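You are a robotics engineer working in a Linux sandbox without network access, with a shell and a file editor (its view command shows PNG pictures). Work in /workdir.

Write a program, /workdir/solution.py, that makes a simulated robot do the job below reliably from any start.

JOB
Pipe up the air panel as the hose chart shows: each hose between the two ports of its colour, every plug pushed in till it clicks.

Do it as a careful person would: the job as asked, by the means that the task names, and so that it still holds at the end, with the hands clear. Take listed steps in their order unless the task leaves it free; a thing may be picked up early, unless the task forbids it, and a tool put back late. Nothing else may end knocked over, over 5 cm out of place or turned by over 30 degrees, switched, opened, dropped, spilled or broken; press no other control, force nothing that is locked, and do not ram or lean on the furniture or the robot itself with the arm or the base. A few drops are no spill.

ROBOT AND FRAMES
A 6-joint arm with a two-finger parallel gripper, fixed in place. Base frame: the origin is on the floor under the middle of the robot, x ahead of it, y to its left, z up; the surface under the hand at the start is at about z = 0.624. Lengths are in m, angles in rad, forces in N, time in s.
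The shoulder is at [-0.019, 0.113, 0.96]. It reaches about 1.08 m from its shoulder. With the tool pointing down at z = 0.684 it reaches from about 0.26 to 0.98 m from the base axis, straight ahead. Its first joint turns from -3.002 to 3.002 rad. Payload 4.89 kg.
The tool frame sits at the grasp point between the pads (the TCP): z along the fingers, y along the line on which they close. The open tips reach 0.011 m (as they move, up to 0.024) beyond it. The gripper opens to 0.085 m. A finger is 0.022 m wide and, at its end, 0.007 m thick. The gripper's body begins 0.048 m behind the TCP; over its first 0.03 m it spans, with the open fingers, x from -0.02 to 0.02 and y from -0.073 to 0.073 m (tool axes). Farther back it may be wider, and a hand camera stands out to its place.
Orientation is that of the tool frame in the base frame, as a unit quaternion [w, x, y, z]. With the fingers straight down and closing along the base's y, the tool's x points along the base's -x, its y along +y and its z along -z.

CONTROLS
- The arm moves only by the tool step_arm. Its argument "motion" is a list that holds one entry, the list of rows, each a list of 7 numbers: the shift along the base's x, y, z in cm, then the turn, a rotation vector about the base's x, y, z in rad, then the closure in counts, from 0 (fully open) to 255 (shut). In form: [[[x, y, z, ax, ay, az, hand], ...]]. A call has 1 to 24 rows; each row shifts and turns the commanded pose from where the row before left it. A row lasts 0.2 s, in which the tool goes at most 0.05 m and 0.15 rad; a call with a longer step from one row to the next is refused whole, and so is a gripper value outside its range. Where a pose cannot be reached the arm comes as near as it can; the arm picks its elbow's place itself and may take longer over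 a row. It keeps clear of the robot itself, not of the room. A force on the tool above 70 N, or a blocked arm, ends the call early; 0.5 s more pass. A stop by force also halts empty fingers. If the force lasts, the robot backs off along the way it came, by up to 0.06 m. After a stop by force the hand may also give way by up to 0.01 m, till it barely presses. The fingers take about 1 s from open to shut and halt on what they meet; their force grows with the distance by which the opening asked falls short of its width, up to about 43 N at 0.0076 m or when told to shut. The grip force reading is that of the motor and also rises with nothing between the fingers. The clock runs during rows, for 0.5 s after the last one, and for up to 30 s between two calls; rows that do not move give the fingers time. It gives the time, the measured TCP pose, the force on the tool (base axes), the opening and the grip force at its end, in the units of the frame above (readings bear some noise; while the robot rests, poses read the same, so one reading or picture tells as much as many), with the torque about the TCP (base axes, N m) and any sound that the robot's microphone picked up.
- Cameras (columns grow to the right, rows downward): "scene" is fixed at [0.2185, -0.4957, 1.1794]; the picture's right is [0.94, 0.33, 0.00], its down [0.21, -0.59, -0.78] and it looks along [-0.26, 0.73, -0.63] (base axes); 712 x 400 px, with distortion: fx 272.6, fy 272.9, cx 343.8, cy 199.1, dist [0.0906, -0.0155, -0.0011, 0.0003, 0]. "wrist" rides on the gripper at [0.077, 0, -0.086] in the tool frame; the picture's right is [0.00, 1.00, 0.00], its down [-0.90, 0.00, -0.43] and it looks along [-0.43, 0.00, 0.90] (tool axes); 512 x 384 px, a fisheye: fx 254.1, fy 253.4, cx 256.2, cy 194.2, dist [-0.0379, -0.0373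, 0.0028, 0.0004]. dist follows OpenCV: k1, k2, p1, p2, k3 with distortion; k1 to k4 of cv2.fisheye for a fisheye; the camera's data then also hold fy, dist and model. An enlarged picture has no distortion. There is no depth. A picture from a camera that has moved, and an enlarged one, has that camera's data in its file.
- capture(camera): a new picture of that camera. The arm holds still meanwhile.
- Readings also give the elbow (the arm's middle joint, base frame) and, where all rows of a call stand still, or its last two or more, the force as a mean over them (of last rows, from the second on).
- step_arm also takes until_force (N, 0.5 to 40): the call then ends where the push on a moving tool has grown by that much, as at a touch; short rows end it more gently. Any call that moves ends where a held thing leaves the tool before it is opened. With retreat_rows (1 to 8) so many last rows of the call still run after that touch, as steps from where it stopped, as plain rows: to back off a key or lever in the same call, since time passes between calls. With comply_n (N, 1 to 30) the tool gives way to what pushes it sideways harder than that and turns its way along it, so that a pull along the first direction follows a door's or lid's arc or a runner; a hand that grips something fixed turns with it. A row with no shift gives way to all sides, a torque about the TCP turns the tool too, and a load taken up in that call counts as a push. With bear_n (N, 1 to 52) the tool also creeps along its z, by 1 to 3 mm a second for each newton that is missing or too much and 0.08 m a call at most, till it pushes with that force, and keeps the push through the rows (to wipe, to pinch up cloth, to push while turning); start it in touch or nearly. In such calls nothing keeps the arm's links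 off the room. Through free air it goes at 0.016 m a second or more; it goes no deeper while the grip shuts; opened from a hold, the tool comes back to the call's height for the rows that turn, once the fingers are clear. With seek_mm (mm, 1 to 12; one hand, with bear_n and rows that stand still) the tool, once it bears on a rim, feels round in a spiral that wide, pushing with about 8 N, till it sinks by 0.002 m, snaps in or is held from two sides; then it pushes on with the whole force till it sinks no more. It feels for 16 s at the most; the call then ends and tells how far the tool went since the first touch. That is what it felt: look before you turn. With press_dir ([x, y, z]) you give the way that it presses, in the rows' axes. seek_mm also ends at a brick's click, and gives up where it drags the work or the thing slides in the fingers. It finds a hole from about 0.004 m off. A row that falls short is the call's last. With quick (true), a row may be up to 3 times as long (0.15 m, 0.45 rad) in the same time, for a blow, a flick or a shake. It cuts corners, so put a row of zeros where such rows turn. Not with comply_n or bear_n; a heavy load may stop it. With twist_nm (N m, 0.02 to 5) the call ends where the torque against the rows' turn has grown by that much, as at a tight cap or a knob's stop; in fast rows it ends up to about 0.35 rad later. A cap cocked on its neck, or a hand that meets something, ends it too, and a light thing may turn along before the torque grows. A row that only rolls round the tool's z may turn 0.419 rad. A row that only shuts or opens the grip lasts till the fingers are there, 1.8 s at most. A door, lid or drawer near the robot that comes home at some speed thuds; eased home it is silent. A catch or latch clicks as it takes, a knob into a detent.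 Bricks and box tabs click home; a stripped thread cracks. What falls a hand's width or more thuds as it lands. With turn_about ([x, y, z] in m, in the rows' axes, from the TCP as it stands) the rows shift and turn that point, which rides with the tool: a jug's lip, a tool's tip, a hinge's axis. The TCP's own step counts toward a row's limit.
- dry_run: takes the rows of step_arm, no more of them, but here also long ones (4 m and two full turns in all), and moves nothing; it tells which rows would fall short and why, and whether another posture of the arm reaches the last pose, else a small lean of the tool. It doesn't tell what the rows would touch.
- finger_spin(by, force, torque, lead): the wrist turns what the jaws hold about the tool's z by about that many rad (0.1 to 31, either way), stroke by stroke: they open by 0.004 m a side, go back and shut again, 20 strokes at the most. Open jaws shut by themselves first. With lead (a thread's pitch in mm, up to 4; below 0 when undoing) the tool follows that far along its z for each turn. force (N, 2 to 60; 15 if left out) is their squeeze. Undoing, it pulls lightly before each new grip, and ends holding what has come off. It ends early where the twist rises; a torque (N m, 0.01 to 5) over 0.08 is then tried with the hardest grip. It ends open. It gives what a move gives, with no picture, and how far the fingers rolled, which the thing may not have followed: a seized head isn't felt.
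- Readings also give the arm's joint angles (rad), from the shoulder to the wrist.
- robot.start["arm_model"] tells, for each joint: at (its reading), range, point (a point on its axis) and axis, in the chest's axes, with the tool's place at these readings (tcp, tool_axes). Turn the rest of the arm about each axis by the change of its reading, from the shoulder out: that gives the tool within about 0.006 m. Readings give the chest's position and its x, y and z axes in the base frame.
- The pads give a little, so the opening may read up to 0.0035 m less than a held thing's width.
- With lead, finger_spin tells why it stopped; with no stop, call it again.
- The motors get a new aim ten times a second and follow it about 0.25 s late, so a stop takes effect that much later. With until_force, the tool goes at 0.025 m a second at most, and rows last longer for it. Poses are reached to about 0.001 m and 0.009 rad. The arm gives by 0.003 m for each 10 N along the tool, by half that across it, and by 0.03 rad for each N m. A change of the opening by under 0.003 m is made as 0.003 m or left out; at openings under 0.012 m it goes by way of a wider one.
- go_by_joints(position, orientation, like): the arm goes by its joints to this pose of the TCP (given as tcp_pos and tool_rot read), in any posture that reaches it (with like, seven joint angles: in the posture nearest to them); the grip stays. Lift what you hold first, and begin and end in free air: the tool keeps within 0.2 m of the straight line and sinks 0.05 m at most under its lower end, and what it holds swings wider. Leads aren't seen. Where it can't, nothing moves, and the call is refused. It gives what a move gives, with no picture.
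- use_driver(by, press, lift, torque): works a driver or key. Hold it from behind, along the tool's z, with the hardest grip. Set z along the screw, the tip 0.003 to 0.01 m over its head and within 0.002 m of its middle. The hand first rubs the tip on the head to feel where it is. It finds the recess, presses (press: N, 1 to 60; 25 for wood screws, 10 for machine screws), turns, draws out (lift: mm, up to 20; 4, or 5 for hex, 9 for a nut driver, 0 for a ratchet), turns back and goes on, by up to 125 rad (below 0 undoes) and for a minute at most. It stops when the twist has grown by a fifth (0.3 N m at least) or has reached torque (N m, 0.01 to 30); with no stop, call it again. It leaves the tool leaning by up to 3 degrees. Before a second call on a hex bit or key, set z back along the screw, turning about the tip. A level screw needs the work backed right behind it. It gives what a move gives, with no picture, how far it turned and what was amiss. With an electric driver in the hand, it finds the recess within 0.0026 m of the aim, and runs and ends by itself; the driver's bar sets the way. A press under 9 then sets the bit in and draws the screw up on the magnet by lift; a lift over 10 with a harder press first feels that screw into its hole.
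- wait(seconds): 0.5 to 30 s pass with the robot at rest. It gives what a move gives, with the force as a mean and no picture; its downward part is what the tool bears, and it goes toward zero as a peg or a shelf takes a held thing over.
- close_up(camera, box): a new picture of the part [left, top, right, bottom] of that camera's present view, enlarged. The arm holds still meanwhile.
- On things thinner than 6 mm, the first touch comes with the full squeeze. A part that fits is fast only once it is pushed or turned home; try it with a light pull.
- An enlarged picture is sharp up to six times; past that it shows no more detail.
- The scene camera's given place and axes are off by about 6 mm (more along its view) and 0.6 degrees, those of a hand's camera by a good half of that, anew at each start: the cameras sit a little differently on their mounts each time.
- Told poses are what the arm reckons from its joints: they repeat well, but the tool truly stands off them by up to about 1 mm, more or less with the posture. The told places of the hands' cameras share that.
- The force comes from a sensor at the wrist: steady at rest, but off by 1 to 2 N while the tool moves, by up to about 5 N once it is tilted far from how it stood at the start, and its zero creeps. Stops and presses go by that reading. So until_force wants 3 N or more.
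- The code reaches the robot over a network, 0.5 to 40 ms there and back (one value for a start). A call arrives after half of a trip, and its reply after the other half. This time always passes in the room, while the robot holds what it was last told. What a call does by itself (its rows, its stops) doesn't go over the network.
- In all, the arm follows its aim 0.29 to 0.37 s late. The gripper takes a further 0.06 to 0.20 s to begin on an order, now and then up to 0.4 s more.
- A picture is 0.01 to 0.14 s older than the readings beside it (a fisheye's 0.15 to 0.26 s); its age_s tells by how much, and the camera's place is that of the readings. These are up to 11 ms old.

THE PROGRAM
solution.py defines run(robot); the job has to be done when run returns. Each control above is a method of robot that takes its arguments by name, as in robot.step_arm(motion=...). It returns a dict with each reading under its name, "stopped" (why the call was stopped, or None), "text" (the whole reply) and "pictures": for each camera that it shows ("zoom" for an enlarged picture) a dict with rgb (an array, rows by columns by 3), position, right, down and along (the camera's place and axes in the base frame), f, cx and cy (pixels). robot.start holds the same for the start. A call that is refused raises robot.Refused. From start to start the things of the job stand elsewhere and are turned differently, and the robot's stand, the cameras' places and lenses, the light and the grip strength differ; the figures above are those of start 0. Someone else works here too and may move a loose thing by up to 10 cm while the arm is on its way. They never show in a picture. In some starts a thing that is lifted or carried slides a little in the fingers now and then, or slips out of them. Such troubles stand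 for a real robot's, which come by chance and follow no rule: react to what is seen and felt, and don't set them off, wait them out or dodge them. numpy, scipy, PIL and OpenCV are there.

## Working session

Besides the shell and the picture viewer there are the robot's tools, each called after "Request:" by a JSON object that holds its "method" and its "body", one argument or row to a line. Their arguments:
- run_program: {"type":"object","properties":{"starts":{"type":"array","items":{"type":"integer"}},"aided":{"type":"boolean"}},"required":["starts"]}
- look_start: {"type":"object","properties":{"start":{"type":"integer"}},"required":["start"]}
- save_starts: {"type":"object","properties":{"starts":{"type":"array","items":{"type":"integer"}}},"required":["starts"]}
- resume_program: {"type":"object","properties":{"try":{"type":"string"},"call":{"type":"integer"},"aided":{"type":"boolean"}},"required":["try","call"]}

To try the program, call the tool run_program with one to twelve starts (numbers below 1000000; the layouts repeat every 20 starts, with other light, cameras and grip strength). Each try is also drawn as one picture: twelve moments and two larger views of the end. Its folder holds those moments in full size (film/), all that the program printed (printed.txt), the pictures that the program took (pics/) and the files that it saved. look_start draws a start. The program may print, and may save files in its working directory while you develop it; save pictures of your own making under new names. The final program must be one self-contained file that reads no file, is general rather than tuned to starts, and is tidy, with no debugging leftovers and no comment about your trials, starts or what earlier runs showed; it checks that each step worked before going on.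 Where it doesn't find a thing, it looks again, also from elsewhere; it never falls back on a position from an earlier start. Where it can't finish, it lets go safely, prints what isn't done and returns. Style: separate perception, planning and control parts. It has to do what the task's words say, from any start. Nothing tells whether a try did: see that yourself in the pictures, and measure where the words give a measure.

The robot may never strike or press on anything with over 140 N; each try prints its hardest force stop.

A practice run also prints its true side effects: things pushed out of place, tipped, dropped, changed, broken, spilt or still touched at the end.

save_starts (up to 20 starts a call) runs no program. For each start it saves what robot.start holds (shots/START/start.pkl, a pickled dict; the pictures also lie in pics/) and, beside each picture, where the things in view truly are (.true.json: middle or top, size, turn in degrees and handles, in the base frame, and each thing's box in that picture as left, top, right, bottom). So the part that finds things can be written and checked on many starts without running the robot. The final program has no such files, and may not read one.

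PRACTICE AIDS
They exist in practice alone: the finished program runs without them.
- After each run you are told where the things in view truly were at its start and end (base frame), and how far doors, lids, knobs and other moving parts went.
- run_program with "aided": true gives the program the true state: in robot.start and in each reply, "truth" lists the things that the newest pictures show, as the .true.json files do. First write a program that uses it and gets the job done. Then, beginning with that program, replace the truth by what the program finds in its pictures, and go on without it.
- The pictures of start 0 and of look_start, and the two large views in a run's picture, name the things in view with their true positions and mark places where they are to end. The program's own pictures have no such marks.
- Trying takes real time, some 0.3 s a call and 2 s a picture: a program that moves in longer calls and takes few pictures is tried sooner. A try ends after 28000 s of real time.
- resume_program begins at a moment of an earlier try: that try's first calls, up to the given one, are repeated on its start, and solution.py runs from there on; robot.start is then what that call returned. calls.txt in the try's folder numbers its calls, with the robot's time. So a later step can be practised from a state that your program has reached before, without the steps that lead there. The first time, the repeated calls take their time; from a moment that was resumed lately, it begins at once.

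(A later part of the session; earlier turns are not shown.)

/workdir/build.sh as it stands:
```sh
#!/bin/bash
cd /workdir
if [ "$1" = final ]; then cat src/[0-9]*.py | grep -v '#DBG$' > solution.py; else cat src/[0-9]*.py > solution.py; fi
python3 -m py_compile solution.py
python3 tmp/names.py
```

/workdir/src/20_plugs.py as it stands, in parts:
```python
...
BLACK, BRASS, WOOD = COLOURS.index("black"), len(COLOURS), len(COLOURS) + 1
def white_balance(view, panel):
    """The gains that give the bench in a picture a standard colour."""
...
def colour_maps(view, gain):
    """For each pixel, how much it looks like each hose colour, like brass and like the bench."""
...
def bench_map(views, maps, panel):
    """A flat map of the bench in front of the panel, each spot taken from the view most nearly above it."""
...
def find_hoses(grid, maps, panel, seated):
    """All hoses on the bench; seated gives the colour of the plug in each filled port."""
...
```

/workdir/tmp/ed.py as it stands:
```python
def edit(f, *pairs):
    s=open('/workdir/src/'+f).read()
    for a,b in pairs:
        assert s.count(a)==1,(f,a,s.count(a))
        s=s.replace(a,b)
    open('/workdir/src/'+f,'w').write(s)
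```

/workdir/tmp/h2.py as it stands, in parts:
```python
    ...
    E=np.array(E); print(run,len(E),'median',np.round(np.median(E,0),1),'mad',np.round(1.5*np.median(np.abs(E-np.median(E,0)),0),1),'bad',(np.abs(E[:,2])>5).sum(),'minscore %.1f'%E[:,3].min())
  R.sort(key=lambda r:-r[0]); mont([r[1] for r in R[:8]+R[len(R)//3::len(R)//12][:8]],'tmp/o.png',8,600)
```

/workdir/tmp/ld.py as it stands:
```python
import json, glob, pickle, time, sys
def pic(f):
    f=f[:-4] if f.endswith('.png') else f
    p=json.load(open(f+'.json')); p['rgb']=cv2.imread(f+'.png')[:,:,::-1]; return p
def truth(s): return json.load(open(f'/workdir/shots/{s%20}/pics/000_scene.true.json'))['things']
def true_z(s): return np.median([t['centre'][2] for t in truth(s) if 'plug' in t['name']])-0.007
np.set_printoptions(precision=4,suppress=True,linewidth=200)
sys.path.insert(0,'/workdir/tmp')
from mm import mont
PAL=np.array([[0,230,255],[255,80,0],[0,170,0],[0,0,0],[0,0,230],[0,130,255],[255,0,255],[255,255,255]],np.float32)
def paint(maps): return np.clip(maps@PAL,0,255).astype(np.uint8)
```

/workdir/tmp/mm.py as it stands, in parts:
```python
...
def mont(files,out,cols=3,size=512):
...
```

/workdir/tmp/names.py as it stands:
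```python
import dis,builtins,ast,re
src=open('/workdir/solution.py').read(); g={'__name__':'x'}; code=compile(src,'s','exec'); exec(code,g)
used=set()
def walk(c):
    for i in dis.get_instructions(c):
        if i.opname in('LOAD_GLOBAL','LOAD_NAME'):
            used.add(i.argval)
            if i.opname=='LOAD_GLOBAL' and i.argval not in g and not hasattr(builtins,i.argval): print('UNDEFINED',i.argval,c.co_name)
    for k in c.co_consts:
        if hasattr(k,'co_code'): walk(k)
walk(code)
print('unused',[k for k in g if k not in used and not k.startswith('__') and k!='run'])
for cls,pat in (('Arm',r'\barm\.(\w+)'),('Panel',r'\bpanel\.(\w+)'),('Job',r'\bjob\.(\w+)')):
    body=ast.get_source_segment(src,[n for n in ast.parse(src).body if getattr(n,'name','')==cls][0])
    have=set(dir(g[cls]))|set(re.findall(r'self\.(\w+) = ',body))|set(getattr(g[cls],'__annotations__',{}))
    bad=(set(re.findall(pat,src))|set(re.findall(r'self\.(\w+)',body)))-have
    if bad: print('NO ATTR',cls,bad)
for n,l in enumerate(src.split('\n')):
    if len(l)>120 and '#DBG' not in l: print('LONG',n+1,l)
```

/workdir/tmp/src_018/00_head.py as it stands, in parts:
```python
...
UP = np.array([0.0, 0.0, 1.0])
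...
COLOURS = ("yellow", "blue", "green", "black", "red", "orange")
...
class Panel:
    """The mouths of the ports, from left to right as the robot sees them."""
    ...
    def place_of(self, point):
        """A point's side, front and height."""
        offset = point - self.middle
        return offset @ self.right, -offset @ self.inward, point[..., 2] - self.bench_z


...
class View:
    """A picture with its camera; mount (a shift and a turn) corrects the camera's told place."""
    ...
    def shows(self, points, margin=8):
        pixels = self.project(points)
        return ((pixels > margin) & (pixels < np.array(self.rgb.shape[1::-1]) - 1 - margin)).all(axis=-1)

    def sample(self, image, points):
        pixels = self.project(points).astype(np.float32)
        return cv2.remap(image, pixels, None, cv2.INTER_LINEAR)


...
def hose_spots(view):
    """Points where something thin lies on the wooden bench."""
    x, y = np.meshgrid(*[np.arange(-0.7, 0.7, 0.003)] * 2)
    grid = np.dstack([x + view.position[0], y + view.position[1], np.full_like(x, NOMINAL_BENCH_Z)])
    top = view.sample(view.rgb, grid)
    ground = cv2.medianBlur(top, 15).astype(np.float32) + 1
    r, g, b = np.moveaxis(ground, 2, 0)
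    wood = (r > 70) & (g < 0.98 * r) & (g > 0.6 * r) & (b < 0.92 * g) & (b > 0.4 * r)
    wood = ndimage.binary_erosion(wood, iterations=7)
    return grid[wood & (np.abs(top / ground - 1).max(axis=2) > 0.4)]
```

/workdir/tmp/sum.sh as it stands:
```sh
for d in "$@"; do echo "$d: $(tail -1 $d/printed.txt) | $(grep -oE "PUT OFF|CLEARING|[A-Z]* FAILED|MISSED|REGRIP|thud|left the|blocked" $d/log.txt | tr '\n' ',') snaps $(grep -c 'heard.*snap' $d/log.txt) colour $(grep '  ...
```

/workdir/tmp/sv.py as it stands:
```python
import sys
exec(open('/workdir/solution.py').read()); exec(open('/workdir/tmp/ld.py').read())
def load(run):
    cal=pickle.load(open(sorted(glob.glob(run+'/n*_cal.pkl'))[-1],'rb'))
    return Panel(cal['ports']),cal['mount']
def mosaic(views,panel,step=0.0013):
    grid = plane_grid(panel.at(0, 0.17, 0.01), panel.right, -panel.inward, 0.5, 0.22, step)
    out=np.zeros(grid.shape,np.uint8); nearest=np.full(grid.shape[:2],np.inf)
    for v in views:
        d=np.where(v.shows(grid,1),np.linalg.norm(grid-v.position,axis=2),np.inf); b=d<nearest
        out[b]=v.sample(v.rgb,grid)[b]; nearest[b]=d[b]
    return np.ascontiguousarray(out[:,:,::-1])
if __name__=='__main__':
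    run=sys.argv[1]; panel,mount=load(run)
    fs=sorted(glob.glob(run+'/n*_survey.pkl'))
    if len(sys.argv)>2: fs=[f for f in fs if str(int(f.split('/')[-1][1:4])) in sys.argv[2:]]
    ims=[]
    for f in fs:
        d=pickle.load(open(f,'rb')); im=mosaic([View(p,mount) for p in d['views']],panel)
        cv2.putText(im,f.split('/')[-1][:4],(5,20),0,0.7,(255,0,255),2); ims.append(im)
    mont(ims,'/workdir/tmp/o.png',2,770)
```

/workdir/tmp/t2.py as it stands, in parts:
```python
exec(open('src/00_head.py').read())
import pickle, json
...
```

```bash
cd /workdir && cat > tmp/hues.py <<'E'
exec(open('/workdir/tmp/sv.py').read().split("if __name__")[0])
import json,os
log=lambda *a:0
np.set_printoptions(suppress=True,linewidth=200)
if not os.path.exists('tmp/layouts.pkl'):
    LAY={}
    for run in sorted(glob.glob('runs/018_*')+glob.glob('runs/020_*')):
        k=int(run.split('start')[1])%20; panel,mount=load(run); d=pickle.load(open(run+'/n002_survey.pkl','rb'))
        V=[View(p,mount) for p in d['views']]; M=[colour_maps(v,white_balance(v,panel)) for v in V]
        LAY[k]=(panel.ports,[(p.colour,p.centre,p.axis) for h in find_hoses(*bench_map(V,M,panel),panel,{}) for p in h.plugs if p.score>0.8])
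    pickle.dump(LAY,open('tmp/layouts.pkl','wb'))
LAY=pickle.load(open('tmp/layouts.pkl','rb'))
R={c:[] for c in range(8)}; spots=[]
for sd in sorted(glob.glob('shots/*')):
    n=int(sd[6:]); st=pickle.load(open(sd+'/start.pkl','rb')); v=View(st['pictures']['wrist'])
    T=json.load(open(sd+'/pics/000_wrist.true.json'))['things']; z=np.median([t['centre'][2] for t in T if 'plug' in t['name']])-0.007
    ports,plugs=LAY[n%20]; dz=z-Panel(ports).bench_z; panel=Panel(ports+dz*UP)
    s=hose_spots(v); spots.append((len(s),n,*np.round(panel.place_of(np.median(s,axis=0))[:2],2)) if len(s) else (0,n,0,0))
    g=white_balance(v,panel); M=colour_maps(v,g); rgb=(v.rgb*g).astype(np.float32)
    P=[(c,p+dz*UP+np.outer(np.linspace(-.007,.007,5),a)) for c,p,a in plugs]; P=[(c,p) for c,p in P if v.shows(p).all() and np.linalg.norm(p[2]-v.position)<0.5]
    diff=cv2.GaussianBlur(np.linalg.norm(rgb-[1,.8,.65],axis=2).astype(np.float32).clip(0,0.5),(0,0),2.5)
    allp=np.array([p for c,p in P]); sh=max((np.array([x,y,0]) for x in np.arange(-.014,.0141,.001) for y in np.arange(-.014,.0141,.001)),key=lambda s:v.sample(diff,allp+s).mean())
    for c,p in P:
        s2=max((sh+np.array([x,y,0]) for x in np.arange(-.003,.0031,.001) for y in np.arange(-.003,.0031,.001)),key=lambda s:v.sample(diff,p[None]+s).mean())
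        px=np.median(v.sample(rgb,p[None]+s2)[0],axis=0); h=cv2.cvtColor(px[None,None],cv2.COLOR_RGB2HSV)[0,0]; h[0]=(h[0]+60)%360-60
        m=v.sample(M,p[None]+s2)[0].mean(axis=0)
        if c!=BLACK and m[BLACK]>0.5: continue
        R[c].append((m[c],*h,n))
if __name__=='__main__':
    for c in range(6):
        A=np.array(R[c]); print(COLOURS[c],len(A),'resp',np.percentile(A[:,0],[0,1,5]).round(2),'h',np.percentile(A[:,1],[0,1,50,99,100]).round(),'s',np.percentile(A[:,2],[0,1,50,100]).round(2),'v',np.percentile(A[:,3],[0,1,50,100]).round(2))
        print('    worst',[(int(r[4]),*np.round(r[:4],2).tolist()) for r in A[A[:,0].argsort()[:3]] if r[0]<0.9])
    print([tuple(map(float,s)) for s in sorted(spots)[:6]]); S=np.array(spots); print(np.percentile(S[:,2:],[0,2,50,98,100],axis=0).T)
E
python3 tmp/hues.py
```

```text
Traceback (most recent call last):
  File "/workdir/tmp/hues.py", line 22, in <module>
    allp=np.array([p for c,p in P]); sh=max((np.array([x,y,0]) for x in np.arange(-.014,.0141,.001) for y in np.arange(-.014,.0141,.001)),key=lambda s:v.sample(diff,allp+s).mean())
                                        ~~~^^^^^^^^^^^^^^^^^^^^^^^^^^^^^^^^^^^^^^^^^^^^^^^^^^^^^^^^^^^^^^^^^^^^^^^^^^^^^^^^^^^^^^^^^^^^^^^^^^^^^^^^^^^^^^^^^^^^^^^^^^^^^^^^^^^^^^^^^
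  File "/workdir/tmp/hues.py", line 22, in <lambda>
    allp=np.array([p for c,p in P]); sh=max((np.array([x,y,0]) for x in np.arange(-.014,.0141,.001) for y in np.arange(-.014,.0141,.001)),key=lambda s:v.sample(diff,allp+s).mean())
                                                                                                                                                                     ~~~~^~
ValueError: operands could not be broadcast together with shapes (0,) (3,) 
```

```bash
cd /workdir && sed -i 's/^    diff=cv2/    if not P: continue\n    diff=cv2/' tmp/hues.py && python3 tmp/hues.py
```

```text
yellow 110 resp [0.   0.   0.48] h [30. 31. 44. 50. 51.] s [0.42 0.43 0.78 0.92] v [0.39 0.49 1.09 1.62]
    worst [(1069, 0.0, 29.68, 0.43, 0.49), (1069, 0.0, 29.82, 0.44, 0.59), (16, 0.04, 40.89, 0.42, 0.39)]
blue 138 resp [0.51 0.79 0.95] h [214. 217. 223. 230. 231.] s [0.27 0.46 0.73 0.84] v [0.36 0.37 0.93 1.33]
    worst [(3, 0.51, 217.58, 0.27, 0.69), (1024, 0.78, 221.57, 0.54, 0.49), (1066, 0.79, 220.5, 0.49, 0.37)]
green 139 resp [0.92 0.96 1.  ] h [ 96. 101. 130. 143. 145.] s [0.39 0.41 0.54 0.66] v [0.29 0.35 0.61 0.92]
    worst []
black 110 resp [0.03 0.46 0.83] h [-42. -40.  15. 293. 300.] s [0.02 0.03 0.12 0.48] v [0.15 0.15 0.23 0.45]
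    worst [(1014, 0.03, 23.27, 0.33, 0.45), (1114, 0.43, 25.48, 0.35, 0.33), (1024, 0.79, 18.25, 0.33, 0.26)]
red 95 resp [0.83 0.86 0.96] h [-6. -6.  2. 11. 11.] s [0.67 0.67 0.73 0.9 ] v [0.57 0.59 0.87 1.06]
    worst [(1118, 0.83, 10.67, 0.78, 0.63), (1118, 0.86, 10.54, 0.8, 0.63)]
orange 76 resp [0.63 0.65 0.84] h [17. 17. 22. 27. 27.] s [0.67 0.67 0.77 0.93] v [0.58 0.59 1.05 1.36]
    worst [(16, 0.63, 19.89, 0.67, 0.58), (1090, 0.65, 19.0, 0.69, 0.85), (1075, 0.77, 23.46, 0.69, 0.6)]
[(328.0, 1046.0, -0.19, 0.12), (347.0, 1112.0, -0.11, 0.29), (478.0, 1045.0, -0.05, 0.19), (553.0, 1096.0, 0.25, 0.23), (599.0, 1003.0, 0.19, 0.19), (630.0, 1008.0, 0.27, 0.15)]
[[-0.23   -0.12    0.      0.1482  0.27  ]
 [ 0.07    0.08    0.14    0.2246  0.29  ]]
```

```bash
cd /workdir && cat > tmp/z.py <<'E'
exec(open('/workdir/tmp/hues.py').read().split("if __name__=='__main__':\n    for c")[0])
for c in (0,4,5):
    A=np.array(R[c]); A=A[A[:,2]>0.55]; o=A[:,1].argsort()
    print(COLOURS[c],'low',[(int(r[4]),round(r[1]),round(float(r[0]),1)) for r in A[o[:4]]],'high',[(int(r[4]),round(r[1])) for r in A[o[-4:]]])
ims=[]
for n in (1069,1118,1090,1014,1114,1046,1112,1024):
    im=cv2.imread('shots/%d/pics/000_wrist.png'%n); cv2.putText(im,str(n),(5,25),0,0.9,(255,0,255),2); ims.append(im)
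mont(ims,'tmp/o.png',4,340)
E
python3 tmp/z.py
```

```text
yellow low [(0, 39, 0.8), (12, 40, 0.5), (1092, 40, 0.9), (1119, 40, 0.4)] high [(1065, 49), (1045, 49), (1034, 50), (1034, 51)]
red low [(1057, -6, 1.0), (1057, -6, 1.0), (1001, -5, 1.0), (1097, -4, 1.0)] high [(1118, 11), (1118, 11), (1027, 11), (1027, 11)]
orange low [(1057, 17, 0.9), (1094, 18, 0.8), (13, 18, 1.0), (1016, 18, 0.9)] high [(1088, 26), (1027, 27), (1088, 27), (14, 27)]
```

View /workdir/tmp/o.png

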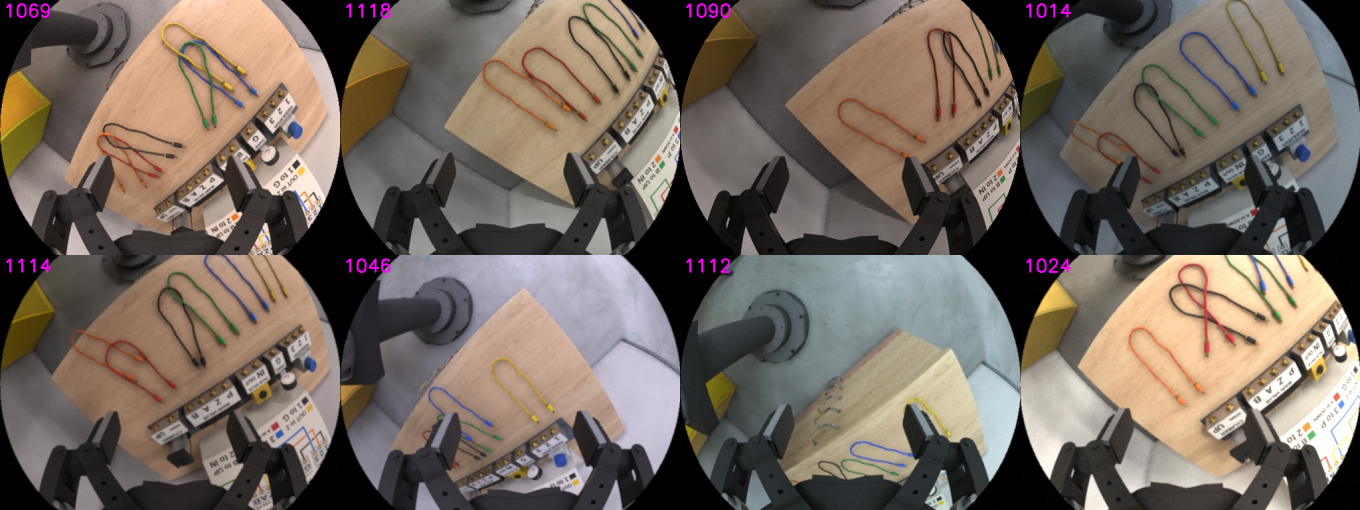

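```bash
cd /workdir && cat > tmp/z.py <<'E'
exec(open('/workdir/tmp/sv.py').read().split("if __name__")[0])
LAY=pickle.load(open('tmp/layouts.pkl','rb')); R=[]
for sd in sorted(glob.glob('shots/*')):
    n=int(sd[6:]); v=View(pickle.load(open(sd+'/start.pkl','rb'))['pictures']['wrist'])
    r,g,b=np.array([1,.8,.65])/white_balance(v,Panel(LAY[n%20][0])); R.append((r,g/r,b/g,b/r,n))
R=np.array(R)
for i,name in enumerate(('r','g/r','b/g','b/r')):
    o=R[:,i].argsort(); print(name,[(int(R[k,4]),round(float(R[k,i]),2)) for k in (*o[:3],o[len(o)//2],*o[-3:])])
E
python3 tmp/z.py
```

```text
r [(1107, 115.0), (1077, 117.0), (1014, 119.0), (1026, 163.0), (1032, 228.0), (1075, 233.0), (1024, 243.0)]
g/r [(1038, 0.74), (1128, 0.74), (1034, 0.75), (1042, 0.83), (12, 0.93), (1030, 0.95), (1096, 0.98)]
b/g [(102, 0.57), (1104, 0.67), (1117, 0.69), (1090, 0.79), (1008, 0.9), (1045, 0.91), (1003, 0.91)]
b/r [(102, 0.43), (1104, 0.54), (1128, 0.54), (1092, 0.66), (12, 0.8), (8, 0.8), (1014, 0.81)]
```

```bash
cd /workdir && python3 - <<'E'
exec(open('/workdir/tmp/ed.py').read())
edit('00_head.py',('(r > 70) & (g < 0.98 * r) & (g > 0.6 * r) & (b < 0.92 * g) & (b > 0.4 * r)','(r > 65) & (g < 1.06 * r) & (g > 0.6 * r) & (b < 0.45 * (r + g)) & (b > 0.34 * r)'))
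E
./build.sh final; ./build.sh; python3 tmp/hues.py | tail -3
```

```text
unused []
unused []
[(457.0, 1112.0, -0.06, 0.3), (515.0, 1046.0, -0.14, 0.07), (749.0, 1095.0, -0.04, 0.22), (805.0, 1058.0, -0.22, 0.17), (967.0, 1018.0, -0.06, 0.14), (1001.0, 15.0, -0.07, 0.23)]
[[-0.22   -0.12   -0.01    0.11    0.13  ]
 [ 0.05    0.07    0.13    0.1964  0.3   ]]
```

Request:
{"method": "run_program", "body": {
  "starts": [102,1118,1027,1057,1094,1119,1112,1046,1096,1088,1024,1075]
}}

```text
start 102: the program ran to its end; ended at 2050 s after 1156 calls; force stops 0; side effects: none; picture: runs/029_start102/film.png
truly, at the start (base frame, m): yellow hose middle [0.278, 0.707, 0.633]; yellow plug middle [0.385, 0.793, 0.636], turned -65.0 degrees; yellow plug middle [0.412, 0.735, 0.636], turned -65.0 degrees; blue hose middle [0.421, 0.507, 0.634]; blue plug middle [0.418, 0.645, 0.636], turned -13.0 degrees; blue plug middle [0.477, 0.629, 0.636], turned -10.0 degrees; green hose middle [0.478, 0.452, 0.634]; green plug middle [0.516, 0.572, 0.636], turned -34.0 degrees; green plug middle [0.566, 0.566, 0.636], turned -28.0 degrees; black hose middle [0.559, 0.415, 0.633]; black plug middle [0.622, 0.537, 0.636], turned -41.0 degrees; black plug middle [0.67, 0.494, 0.636], turned -41.0 degrees; red hose middle [0.616, 0.328, 0.634]; red plug middle [0.698, 0.433, 0.636], turned -48.0 degrees; red plug middle [0.709, 0.419, 0.636], turned -36.0 degrees; orange hose middle [0.693, 0.303, 0.635]
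truly, at the end (base frame, m): yellow hose middle [0.567, 0.501, 0.653]; yellow plug middle [0.619, 0.632, 0.674], turned -43.0 degrees; yellow plug middle [0.698, 0.556, 0.674], turned -44.0 degrees; blue hose middle [0.499, 0.584, 0.655]; blue plug middle [0.489, 0.757, 0.674], turned -42.0 degrees; blue plug middle [0.669, 0.584, 0.674], turned -46.0 degrees; green hose middle [0.712, 0.363, 0.656]; green plug middle [0.849, 0.411, 0.674], turned 136.0 degrees; green plug middle [0.756, 0.501, 0.674], turned 136.0 degrees; black hose middle [0.396, 0.668, 0.654]; black plug middle [0.431, 0.813, 0.674], turned -43.0 degrees; black plug middle [0.539, 0.709, 0.674], turned -45.0 degrees; red hose middle [0.676, 0.397, 0.656]; red plug middle [0.806, 0.452, 0.674], turned 136.0 degrees; red plug middle [0.727, 0.529, 0.674], turned 137.0 degrees; orange hose middle [0.436, 0.632, 0.656]
Done: every plug clicked into its port and is seen there.
rounds 30

start 1118: the program ran to its end; ended at 1192 s after 648 calls; force stops 0; side effects: none; picture: runs/029_start1118/film.png
truly, at the start (base frame, m): yellow hose middle [0.126, 0.631, 0.632]; yellow plug middle [0.231, 0.718, 0.635], turned -64.0 degrees; yellow plug middle [0.26, 0.661, 0.635], turned -64.0 degrees; blue hose middle [0.26, 0.48, 0.632]; blue plug middle [0.328, 0.599, 0.635], turned -44.0 degrees; blue plug middle [0.375, 0.555, 0.635], turned -43.0 degrees; green hose middle [0.398, 0.442, 0.632]; green plug middle [0.439, 0.573, 0.635], turned -31.0 degrees; green plug middle [0.494, 0.54, 0.635], turned -31.0 degrees; black hose middle [0.464, 0.389, 0.632]; black plug middle [0.527, 0.511, 0.635], turned -41.0 degrees; black plug middle [0.576, 0.47, 0.635], turned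 -41.0 degrees; red hose middle [0.559, 0.28, 0.632]; red plug middle [0.612, 0.405, 0.635], turned -36.0 degrees; red plug middle [0.665, 0.368, 0.635], turned -37.0 degrees; orange hose middle [0.594, 0.188, 0.632]
truly, at the end (base frame, m): yellow hose middle [0.473, 0.447, 0.651]; yellow plug middle [0.508, 0.584, 0.673], turned -37.0 degrees; yellow plug middle [0.595, 0.518, 0.673], turned -37.0 degrees; blue hose middle [0.394, 0.523, 0.653]; blue plug middle [0.365, 0.693, 0.673], turned -36.0 degrees; blue plug middle [0.563, 0.542, 0.673], turned -39.0 degrees; green hose middle [0.633, 0.326, 0.655]; green plug middle [0.659, 0.469, 0.673], turned -37.0 degrees; green plug middle [0.762, 0.391, 0.673], turned -38.0 degrees; black hose middle [0.282, 0.594, 0.652]; black plug middle [0.301, 0.742, 0.673], turned -37.0 degrees; black plug middle [0.42, 0.651, 0.673], turned -38.0 degrees; red hose middle [0.592, 0.357, 0.651]; red plug middle [0.627, 0.494, 0.673], turned -37.0 degrees; red plug middle [0.715, 0.427, 0.673], turned -38.0 degrees; orange hose middle [0.328, 0.562, 0.654]
Done: every plug clicked into its port and is seen there.
rounds 14

start 1027: the program ran to its end; ended at 1351 s after 721 calls; force stops 0; side effects: none; picture: runs/029_start1027/film.png
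truly, at the start (base frame, m): yellow hose middle [0.165, 0.563, 0.631]; yellow plug middle [0.169, 0.7, 0.634], turned -15.0 degrees; yellow plug middle [0.231, 0.684, 0.634], turned -15.0 degrees; blue hose middle [0.198, 0.486, 0.634]; blue plug middle [0.264, 0.592, 0.636], turned 157.0 degrees; blue plug middle [0.307, 0.562, 0.634], turned 119.0 degrees; green hose middle [0.297, 0.41, 0.631]; green plug middle [0.38, 0.517, 0.634], turned -50.0 degrees; green plug middle [0.416, 0.477, 0.634], turned -50.0 degrees; black hose middle [0.383, 0.379, 0.631]; black plug middle [0.477, 0.478, 0.634], turned -58.0 degrees; black plug middle [0.512, 0.424, 0.634], turned -57.0 degrees; red hose middle [0.504, 0.266, 0.633]; red plug middle [0.573, 0.388, 0.634], turned -41.0 degrees; red plug middle [0.612, 0.343, 0.634], turned -39.0 degrees; orange hose middle [0.501, 0.17, 0.634]
truly, at the end (base frame, m): yellow hose middle [0.456, 0.4, 0.653]; yellow plug middle [0.494, 0.537, 0.672], turned -38.0 degrees; yellow plug middle [0.58, 0.469, 0.672], turned -39.0 degrees; blue hose middle [0.378, 0.479, 0.652]; blue plug middle [0.548, 0.494, 0.672], turned 140.0 degrees; blue plug middle [0.353, 0.649, 0.672], turned 143.0 degrees; green hose middle [0.612, 0.278, 0.651]; green plug middle [0.642, 0.419, 0.672], turned -38.0 degrees; green plug middle [0.744, 0.338, 0.672], turned -39.0 degrees; black hose middle [0.269, 0.551, 0.653]; black plug middle [0.29, 0.698, 0.672], turned -38.0 degrees; black plug middle [0.407, 0.606, 0.672], turned -39.0 degrees; red hose middle [0.571, 0.31, 0.658]; red plug middle [0.697, 0.376, 0.672], turned 141.0 degrees; red plug middle [0.611, 0.444, 0.672], turned 142.0 degrees; orange hose middle [0.311, 0.52, 0.653]
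Done: every plug clicked into its port and is seen there.
rounds 17

start 1057: the program ran to its end; ended at 1242 s after 651 calls; force stops 0; side effects: none; picture: runs/029_start1057/film.png
truly, at the start (base frame, m): yellow hose middle [0.21, 0.476, 0.616]; yellow plug middle [0.254, 0.605, 0.619], turned -31.0 degrees; yellow plug middle [0.309, 0.573, 0.619], turned -35.0 degrees; blue hose middle [0.324, 0.47, 0.616]; blue plug middle [0.408, 0.579, 0.619], turned -52.0 degrees; blue plug middle [0.447, 0.527, 0.619], turned -52.0 degrees; green hose middle [0.412, 0.326, 0.617]; green plug middle [0.448, 0.459, 0.619], turned -28.0 degrees; green plug middle [0.492, 0.432, 0.62], turned -21.0 degrees; black hose middle [0.462, 0.33, 0.618]; black plug middle [0.562, 0.423, 0.619], turned -59.0 degrees; black plug middle [0.59, 0.376, 0.619], turned -58.0 degrees; red hose middle [0.544, 0.163, 0.616]; red plug middle [0.585, 0.293, 0.619], turned -31.0 degrees; red plug middle [0.64, 0.26, 0.619], turned -31.0 degrees; orange hose middle [0.59, 0.037, 0.616]
truly, at the end (base frame, m): yellow hose middle [0.471, 0.383, 0.637]; yellow plug middle [0.537, 0.51, 0.657], turned -50.0 degrees; yellow plug middle [0.606, 0.425, 0.657], turned -51.0 degrees; blue hose middle [0.411, 0.478, 0.636]; blue plug middle [0.422, 0.649, 0.657], turned -49.0 degrees; blue plug middle [0.581, 0.456, 0.657], turned -52.0 degrees; green hose middle [0.597, 0.232, 0.637]; green plug middle [0.657, 0.363, 0.657], turned -50.0 degrees; green plug middle [0.74, 0.263, 0.657], turned -51.0 degrees; black hose middle [0.32, 0.571, 0.64]; black plug middle [0.467, 0.595, 0.657], turned 129.0 degrees; black plug middle [0.371, 0.711, 0.657], turned 129.0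 degrees; red hose middle [0.565, 0.27, 0.636]; red plug middle [0.632, 0.394, 0.657], turned -50.0 degrees; red plug middle [0.702, 0.309, 0.657], turned -51.0 degrees; orange hose middle [0.357, 0.529, 0.637]
Done: every plug clicked into its port and is seen there.
rounds 14

start 1094: the program ran to its end; ended at 1343 s after 744 calls; force stops 0; side effects: none; picture: runs/029_start1094/film.png
truly, at the start (base frame, m): yellow hose middle [0.223, 0.496, 0.634]; yellow plug middle [0.322, 0.591, 0.637], turned -60.0 degrees; yellow plug middle [0.355, 0.536, 0.637], turned -60.0 degrees; blue hose middle [0.322, 0.391, 0.634]; blue plug middle [0.394, 0.507, 0.637], turned -45.0 degrees; blue plug middle [0.439, 0.461, 0.637], turned -45.0 degrees; green hose middle [0.405, 0.291, 0.635]; green plug middle [0.481, 0.404, 0.637], turned -45.0 degrees; green plug middle [0.519, 0.365, 0.637], turned -46.0 degrees; black hose middle [0.467, 0.246, 0.636]; black plug middle [0.583, 0.316, 0.637], turned -68.0 degrees; black plug middle [0.587, 0.294, 0.637], turned -55.0 degrees; red hose middle [0.592, 0.111, 0.637]; red plug middle [0.658, 0.229, 0.637], turned -43.0 degrees; red plug middle [0.705, 0.185, 0.637], turned -43.0 degrees; orange hose middle [0.539, 0.004, 0.634]
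truly, at the end (base frame, m): yellow hose middle [0.512, 0.299, 0.653]; yellow plug middle [0.584, 0.421, 0.675], turned -53.0 degrees; yellow plug middle [0.649, 0.333, 0.675], turned -54.0 degrees; blue hose middle [0.457, 0.395, 0.655]; blue plug middle [0.477, 0.566, 0.675], turned -52.0 degrees; blue plug middle [0.625, 0.365, 0.675], turned -55.0 degrees; green hose middle [0.631, 0.138, 0.655]; green plug middle [0.696, 0.268, 0.675], turned -53.0 degrees; green plug middle [0.773, 0.164, 0.675], turned -54.0 degrees; black hose middle [0.371, 0.493, 0.654]; black plug middle [0.43, 0.631, 0.675], turned -53.0 degrees; black plug middle [0.518, 0.51, 0.675], turned -54.0 degrees; red hose middle [0.601, 0.179, 0.656]; red plug middle [0.673, 0.3, 0.675], turned -53.0 degrees; red plug middle [0.738, 0.212, 0.675], turned -54.0 degrees; orange hose middle [0.404, 0.454, 0.655]
Done: every plug clicked into its port and is seen there.
rounds 18

start 1119: the program ran to its end; ended at 1215 s after 648 calls; force stops 0; side effects: none; picture: runs/029_start1119/film.png
truly, at the start (base frame, m): yellow hose middle [0.085, 0.588, 0.63]; yellow plug middle [0.197, 0.667, 0.633], turned -68.0 degrees; yellow plug middle [0.22, 0.611, 0.633], turned -66.0 degrees; blue hose middle [0.205, 0.546, 0.63]; blue plug middle [0.301, 0.643, 0.633], turned -56.0 degrees; blue plug middle [0.334, 0.59, 0.633], turned -58.0 degrees; green hose middle [0.329, 0.446, 0.63]; green plug middle [0.413, 0.555, 0.633], turned -51.0 degrees; green plug middle [0.453, 0.505, 0.633], turned -51.0 degrees; black hose middle [0.418, 0.383, 0.63]; black plug middle [0.504, 0.49, 0.633], turned -52.0 degrees; black plug middle [0.544, 0.44, 0.633], turned -52.0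 degrees; red hose middle [0.548, 0.32, 0.63]; red plug middle [0.606, 0.444, 0.633], turned -39.0 degrees; red plug middle [0.656, 0.404, 0.633], turned -39.0 degrees; orange hose middle [0.552, 0.191, 0.63]
truly, at the end (base frame, m): yellow hose middle [0.469, 0.443, 0.651]; yellow plug middle [0.513, 0.579, 0.671], turned -40.0 degrees; yellow plug middle [0.595, 0.506, 0.671], turned -41.0 degrees; blue hose middle [0.395, 0.525, 0.651]; blue plug middle [0.377, 0.696, 0.671], turned -39.0 degrees; blue plug middle [0.566, 0.533, 0.671], turned -42.0 degrees; green hose middle [0.62, 0.315, 0.651]; green plug middle [0.657, 0.455, 0.671], turned -40.0 degrees; green plug middle [0.755, 0.37, 0.671], turned -41.0 degrees; black hose middle [0.29, 0.601, 0.653]; black plug middle [0.316, 0.748, 0.671], turned -41.0 degrees; black plug middle [0.43, 0.651, 0.671], turned -41.0 degrees; red hose middle [0.582, 0.348, 0.65]; red plug middle [0.627, 0.481, 0.671], turned -40.0 degrees; red plug middle [0.71, 0.409, 0.671], turned -41.0 degrees; orange hose middle [0.331, 0.568, 0.65]
Done: every plug clicked into its port and is seen there.
rounds 14

start 1112: the program ran to its end; ended at 1285 s after 693 calls; force stops 0; side effects: none; picture: runs/029_start1112/film.png
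truly, at the start (base frame, m): yellow hose middle [0.234, 0.712, 0.617]; yellow plug middle [0.303, 0.831, 0.62], turned -44.0 degrees; yellow plug middle [0.349, 0.787, 0.62], turned -44.0 degrees; blue hose middle [0.366, 0.572, 0.617]; blue plug middle [0.39, 0.707, 0.62], turned -24.0 degrees; blue plug middle [0.448, 0.681, 0.62], turned -24.0 degrees; green hose middle [0.462, 0.539, 0.617]; green plug middle [0.508, 0.665, 0.62], turned -35.0 degrees; green plug middle [0.559, 0.638, 0.62], turned -32.0 degrees; black hose middle [0.492, 0.438, 0.618]; black plug middle [0.584, 0.533, 0.62], turned 142.0 degrees; black plug middle [0.61, 0.484, 0.622], turned 102.0 degrees; red hose middle [0.636, 0.342, 0.618]; red plug middle [0.669, 0.473, 0.62], turned -26.0 degrees; red plug middle [0.701, 0.457, 0.62], turned -16.0 degrees; orange hose middle [0.673, 0.278, 0.618]
truly, at the end (base frame, m): yellow hose middle [0.51, 0.548, 0.638]; yellow plug middle [0.569, 0.677, 0.658], turned -47.0 degrees; yellow plug middle [0.644, 0.596, 0.658], turned -47.0 degrees; blue hose middle [0.444, 0.637, 0.641]; blue plug middle [0.446, 0.808, 0.658], turned -46.0 degrees; blue plug middle [0.616, 0.626, 0.658], turned -49.0 degrees; green hose middle [0.648, 0.401, 0.637]; green plug middle [0.698, 0.538, 0.658], turned -47.0 degrees; green plug middle [0.786, 0.443, 0.658], turned -48.0 degrees; black hose middle [0.351, 0.722, 0.64]; black plug middle [0.494, 0.757, 0.658], turned 132.0 degrees; black plug middle [0.392, 0.867, 0.658], turned 134.0 degrees; red hose middle [0.611, 0.44, 0.64]; red plug middle [0.746, 0.486, 0.658], turned 133.0 degrees; red plug middle [0.67, 0.567, 0.658], turned 133.0 degrees; orange hose middle [0.388, 0.685, 0.637]
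Done: every plug clicked into its port and is seen there.
rounds 16

start 1046: the program ran to its end; ended at 1157 s after 644 calls; force stops 0; side effects: none; picture: runs/029_start1046/film.png
truly, at the start (base frame, m): yellow hose middle [0.256, 0.495, 0.621]; yellow plug middle [0.338, 0.605, 0.624], turned -50.0 degrees; yellow plug middle [0.379, 0.556, 0.624], turned -50.0 degrees; blue hose middle [0.339, 0.274, 0.621]; blue plug middle [0.399, 0.404, 0.624], turned -40.0 degrees; blue plug middle [0.474, 0.322, 0.624], turned -56.0 degrees; green hose middle [0.43, 0.298, 0.622]; green plug middle [0.466, 0.431, 0.624], turned -30.0 degrees; green plug middle [0.534, 0.392, 0.624], turned -34.0 degrees; black hose middle [0.487, 0.255, 0.624]; black plug middle [0.59, 0.337, 0.624], turned 142.0 degrees; black plug middle [0.567, 0.367, 0.624], turned 133.0 degrees; red hose middle [0.541, 0.173, 0.621]; red plug middle [0.656, 0.231, 0.624], turned -79.0 degrees; red plug middle [0.675, 0.205, 0.624], turned -65.0 degrees; orange hose middle [0.731, -0.009, 0.621]
truly, at the end (base frame, m): yellow hose middle [0.516, 0.282, 0.644]; yellow plug middle [0.571, 0.413, 0.662], turned -45.0 degrees; yellow plug middle [0.648, 0.335, 0.662], turned -46.0 degrees; blue hose middle [0.452, 0.384, 0.645]; blue plug middle [0.447, 0.543, 0.662], turned -45.0 degrees; blue plug middle [0.62, 0.363, 0.661], turned -46.0 degrees; green hose middle [0.655, 0.139, 0.643]; green plug middle [0.703, 0.277, 0.662], turned -45.0 degrees; green plug middle [0.793, 0.183, 0.662], turned -47.0 degrees; black hose middle [0.35, 0.458, 0.645]; black plug middle [0.495, 0.493, 0.662], turned 133.0 degrees; black plug middle [0.391, 0.601, 0.662], turned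 134.0 degrees; red hose middle [0.621, 0.175, 0.641]; red plug middle [0.676, 0.306, 0.662], turned -46.0 degrees; red plug middle [0.752, 0.227, 0.662], turned -46.0 degrees; orange hose middle [0.392, 0.418, 0.641]
Done: every plug clicked into its port and is seen there.
rounds 14

start 1096: the program ran to its end; ended at 1257 s after 682 calls; force stops 0; side effects: none; picture: runs/029_start1096/film.png
truly, at the start (base frame, m): yellow hose middle [0.25, 0.417, 0.631]; yellow plug middle [0.358, 0.502, 0.634], turned -65.0 degrees; yellow plug middle [0.385, 0.444, 0.634], turned -65.0 degrees; blue hose middle [0.342, 0.37, 0.631]; blue plug middle [0.443, 0.465, 0.634], turned -63.0 degrees; blue plug middle [0.472, 0.408, 0.634], turned -63.0 degrees; green hose middle [0.424, 0.282, 0.631]; green plug middle [0.511, 0.389, 0.634], turned -53.0 degrees; green plug middle [0.55, 0.338, 0.634], turned -52.0 degrees; black hose middle [0.508, 0.211, 0.631]; black plug middle [0.606, 0.307, 0.634], turned -59.0 degrees; black plug middle [0.639, 0.252, 0.634], turned -59.0 degrees; red hose middle [0.565, 0.031, 0.631]; red plug middle [0.604, 0.154, 0.634], turned -34.0 degrees; red plug middle [0.663, 0.135, 0.634], turned -33.0 degrees; orange hose middle [0.609, -0.021, 0.634]
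truly, at the end (base frame, m): yellow hose middle [0.54, 0.241, 0.651]; yellow plug middle [0.607, 0.366, 0.672], turned -51.0 degrees; yellow plug middle [0.676, 0.28, 0.672], turned -52.0 degrees; blue hose middle [0.484, 0.331, 0.653]; blue plug middle [0.494, 0.506, 0.672], turned -50.0 degrees; blue plug middle [0.65, 0.311, 0.672], turned -53.0 degrees; green hose middle [0.664, 0.087, 0.653]; green plug middle [0.726, 0.217, 0.672], turned -51.0 degrees; green plug middle [0.807, 0.116, 0.672], turned -52.0 degrees; black hose middle [0.391, 0.428, 0.653]; black plug middle [0.444, 0.568, 0.672], turned -51.0 degrees; black plug middle [0.538, 0.452, 0.672], turned -52.0 degrees; red hose middle [0.633, 0.125, 0.651]; red plug middle [0.701, 0.249, 0.672], turned -51.0 degrees; red plug middle [0.77, 0.163, 0.672], turned -52.0 degrees; orange hose middle [0.427, 0.387, 0.652]
Done: every plug clicked into its port and is seen there.
rounds 15

start 1088: the program ran to its end; ended at 1235 s after 686 calls; force stops 0; side effects: none; picture: runs/029_start1088/film.png
truly, at the start (base frame, m): yellow hose middle [0.139, 0.565, 0.63]; yellow plug middle [0.249, 0.647, 0.633], turned -67.0 degrees; yellow plug middle [0.274, 0.588, 0.633], turned -67.0 degrees; blue hose middle [0.219, 0.46, 0.63]; blue plug middle [0.309, 0.563, 0.633], turned -55.0 degrees; blue plug middle [0.346, 0.511, 0.633], turned -55.0 degrees; green hose middle [0.344, 0.344, 0.632]; green plug middle [0.412, 0.466, 0.633], turned -41.0 degrees; green plug middle [0.447, 0.427, 0.633], turned -36.0 degrees; black hose middle [0.407, 0.304, 0.631]; black plug middle [0.495, 0.404, 0.633], turned -55.0 degrees; black plug middle [0.536, 0.359, 0.633], turned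 -55.0 degrees; red hose middle [0.499, 0.184, 0.63]; red plug middle [0.574, 0.299, 0.633], turned -47.0 degrees; red plug middle [0.618, 0.252, 0.633], turned -47.0 degrees; orange hose middle [0.627, 0.086, 0.63]
truly, at the end (base frame, m): yellow hose middle [0.429, 0.387, 0.657]; yellow plug middle [0.492, 0.514, 0.671], turned -48.0 degrees; yellow plug middle [0.565, 0.432, 0.671], turned -49.0 degrees; blue hose middle [0.377, 0.473, 0.657]; blue plug middle [0.373, 0.649, 0.671], turned -47.0 degrees; blue plug middle [0.538, 0.462, 0.671], turned -50.0 degrees; green hose middle [0.562, 0.239, 0.651]; green plug middle [0.618, 0.372, 0.671], turned -48.0 degrees; green plug middle [0.704, 0.275, 0.671], turned -49.0 degrees; black hose middle [0.272, 0.571, 0.651]; black plug middle [0.32, 0.71, 0.671], turned -48.0 degrees; black plug middle [0.419, 0.597, 0.671], turned -49.0 degrees; red hose middle [0.53, 0.275, 0.65]; red plug middle [0.591, 0.402, 0.671], turned -48.0 degrees; red plug middle [0.664, 0.32, 0.671], turned -49.0 degrees; orange hose middle [0.312, 0.528, 0.65]
Done: every plug clicked into its port and is seen there.
rounds 15

start 1024: the program ran to its end; ended at 1197 s after 633 calls; force stops 0; side effects: none; picture: runs/029_start1024/film.png
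truly, at the start (base frame, m): yellow hose middle [0.099, 0.594, 0.633]; yellow plug middle [0.207, 0.679, 0.636], turned -65.0 degrees; yellow plug middle [0.234, 0.621, 0.636], turned -65.0 degrees; blue hose middle [0.223, 0.449, 0.635]; blue plug middle [0.324, 0.547, 0.636], turned -61.0 degrees; blue plug middle [0.366, 0.455, 0.637], turned -74.0 degrees; green hose middle [0.317, 0.433, 0.633]; green plug middle [0.384, 0.554, 0.636], turned -43.0 degrees; green plug middle [0.437, 0.502, 0.636], turned -46.0 degrees; black hose middle [0.431, 0.319, 0.635]; black plug middle [0.447, 0.455, 0.636], turned -20.0 degrees; black plug middle [0.512, 0.432, 0.636], turned -23.0 degrees; red hose middle [0.409, 0.298, 0.638]; red plug middle [0.512, 0.375, 0.637], turned 131.0 degrees; red plug middle [0.54, 0.314, 0.637], turned 95.0 degrees; orange hose middle [0.567, 0.19, 0.633]
truly, at the end (base frame, m): yellow hose middle [0.437, 0.424, 0.655]; yellow plug middle [0.493, 0.555, 0.674], turned -46.0 degrees; yellow plug middle [0.568, 0.476, 0.675], turned -47.0 degrees; blue hose middle [0.369, 0.515, 0.658]; blue plug middle [0.541, 0.505, 0.675], turned 132.0 degrees; blue plug middle [0.37, 0.686, 0.675], turned 135.0 degrees; green hose middle [0.573, 0.28, 0.657]; green plug middle [0.624, 0.417, 0.674], turned -46.0 degrees; green plug middle [0.713, 0.323, 0.675], turned -47.0 degrees; black hose middle [0.27, 0.617, 0.692]; black plug middle [0.315, 0.745, 0.674], turned -47.0 degrees; black plug middle [0.417, 0.636, 0.675], turned -48.0 degrees; red hose middle [0.54, 0.316, 0.654]; red plug middle [0.596, 0.446, 0.674], turned -46.0 degrees; red plug middle [0.671, 0.367, 0.674], turned -47.0 degrees; orange hose middle [0.313, 0.562, 0.655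]
Done: every plug clicked into its port and is seen there.
rounds 14

start 1075: the program ran to its end; ended at 1253 s after 651 calls; force stops 0; side effects: none; picture: runs/029_start1075/film.png
truly, at the start (base frame, m): yellow hose middle [0.371, 0.592, 0.618]; yellow plug middle [0.445, 0.707, 0.621], turned -46.0 degrees; yellow plug middle [0.49, 0.661, 0.621], turned -46.0 degrees; blue hose middle [0.419, 0.392, 0.619]; blue plug middle [0.519, 0.488, 0.621], turned -61.0 degrees; blue plug middle [0.56, 0.405, 0.621], turned -72.0 degrees; green hose middle [0.529, 0.385, 0.618]; green plug middle [0.593, 0.506, 0.621], turned -41.0 degrees; green plug middle [0.641, 0.464, 0.621], turned -41.0 degrees; black hose middle [0.565, 0.286, 0.618]; black plug middle [0.673, 0.37, 0.621], turned -65.0 degrees; black plug middle [0.7, 0.312, 0.621], turned -65.0 degrees; red hose middle [0.703, 0.156, 0.624]; red plug middle [0.748, 0.283, 0.621], turned -34.0 degrees; red plug middle [0.801, 0.249, 0.621], turned -36.0 degrees; orange hose middle [0.646, 0.137, 0.618]
truly, at the end (base frame, m): yellow hose middle [0.624, 0.365, 0.638]; yellow plug middle [0.69, 0.489, 0.659], turned -50.0 degrees; yellow plug middle [0.761, 0.405, 0.659], turned -51.0 degrees; blue hose middle [0.566, 0.457, 0.637]; blue plug middle [0.577, 0.628, 0.659], turned -49.0 degrees; blue plug middle [0.735, 0.436, 0.659], turned -52.0 degrees; green hose middle [0.752, 0.212, 0.638]; green plug middle [0.812, 0.343, 0.659], turned -50.0 degrees; green plug middle [0.895, 0.243, 0.659], turned -51.0 degrees; black hose middle [0.474, 0.551, 0.638]; black plug middle [0.526, 0.69, 0.659], turned -50.0 degrees; black plug middle [0.621, 0.575, 0.659], turned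 -51.0 degrees; red hose middle [0.724, 0.248, 0.642]; red plug middle [0.787, 0.374, 0.659], turned -50.0 degrees; red plug middle [0.856, 0.289, 0.659], turned -51.0 degrees; orange hose middle [0.511, 0.508, 0.642]
Done: every plug clicked into its port and is seen there.
rounds 14
```

```bash
cd /workdir && bash tmp/sum.sh runs/029_* 2>&1 | head -60; wc -l src/*.py solution.py
```

```text
runs/029_start102: rounds 30 | PUT OFF,REGRIP,MISSED,REGRIP,MISSED,MISSED,MISSED,MISSED,MISSED,MISSED,MISSED,MISSED,PLUG FAILED,CLEARING,thud,CLEARING,thud,PUT OFF,PUT OFF,PUT OFF,PUT OFF,CARRY FAILED,PUT OFF,CLEARING,PICK FAILED,PUT OFF,PUT OFF,PUT OFF,CLEARING,PUT OFF,CLEARING, snaps 12 colour 1.0 sits 0.7 margin  0.39  hold  3.2
runs/029_start1024: rounds 14 | PUT OFF, snaps 12 colour 1.0 sits 0.7 margin  0.35  hold  3.2
runs/029_start1027: rounds 17 | PUT OFF,MISSED,PUT OFF,PUT OFF,CLEARING, snaps 12 colour 0.99 sits 0.7 margin  0.27  hold  3.1
runs/029_start1046: rounds 14 | PUT OFF,MISSED, snaps 12 colour 0.82 sits 0.8 margin  0.26  hold  3.0
runs/029_start1057: rounds 14 |  snaps 12 colour 0.98 sits 0.6 margin  0.38  hold  3.1
runs/029_start1075: rounds 14 |  snaps 12 colour 1.0 sits 0.7 margin  0.29  hold  3.1
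runs/029_start1088: rounds 15 | MISSED,MISSED,PUT OFF,CLEARING,CARRY FAILED,thud, snaps 12 colour 0.99 sits 0.7 margin  0.30  hold  3.2
runs/029_start1094: rounds 18 | PICK FAILED,PUT OFF,PUT OFF,CLEARING,CLEARING, snaps 12 colour 0.99 sits 0.8 margin  0.30  hold  3.1
runs/029_start1096: rounds 15 | CLEARING,thud, snaps 12 colour 0.98 sits 0.5 margin  0.32  hold  3.1
runs/029_start1112: rounds 16 | PUT OFF,PUT OFF, snaps 12 colour 1.0 sits 0.8 margin  0.40  hold  3.2
runs/029_start1118: rounds 14 | CLEARING, snaps 12 colour 1.0 sits 0.8 margin  0.35  hold  3.2
runs/029_start1119: rounds 14 |  snaps 12 colour 0.92 sits 0.8 margin  0.42  hold  3.2
   171 src/00_head.py
    74 src/10_panel.py
    53 src/15_chart.py
   211 src/20_plugs.py
    68 src/25_held.py
   308 src/40_plan.py
   105 src/50_arm.py
   343 src/60_job.py
  1333 solution.py
  2666 total
```

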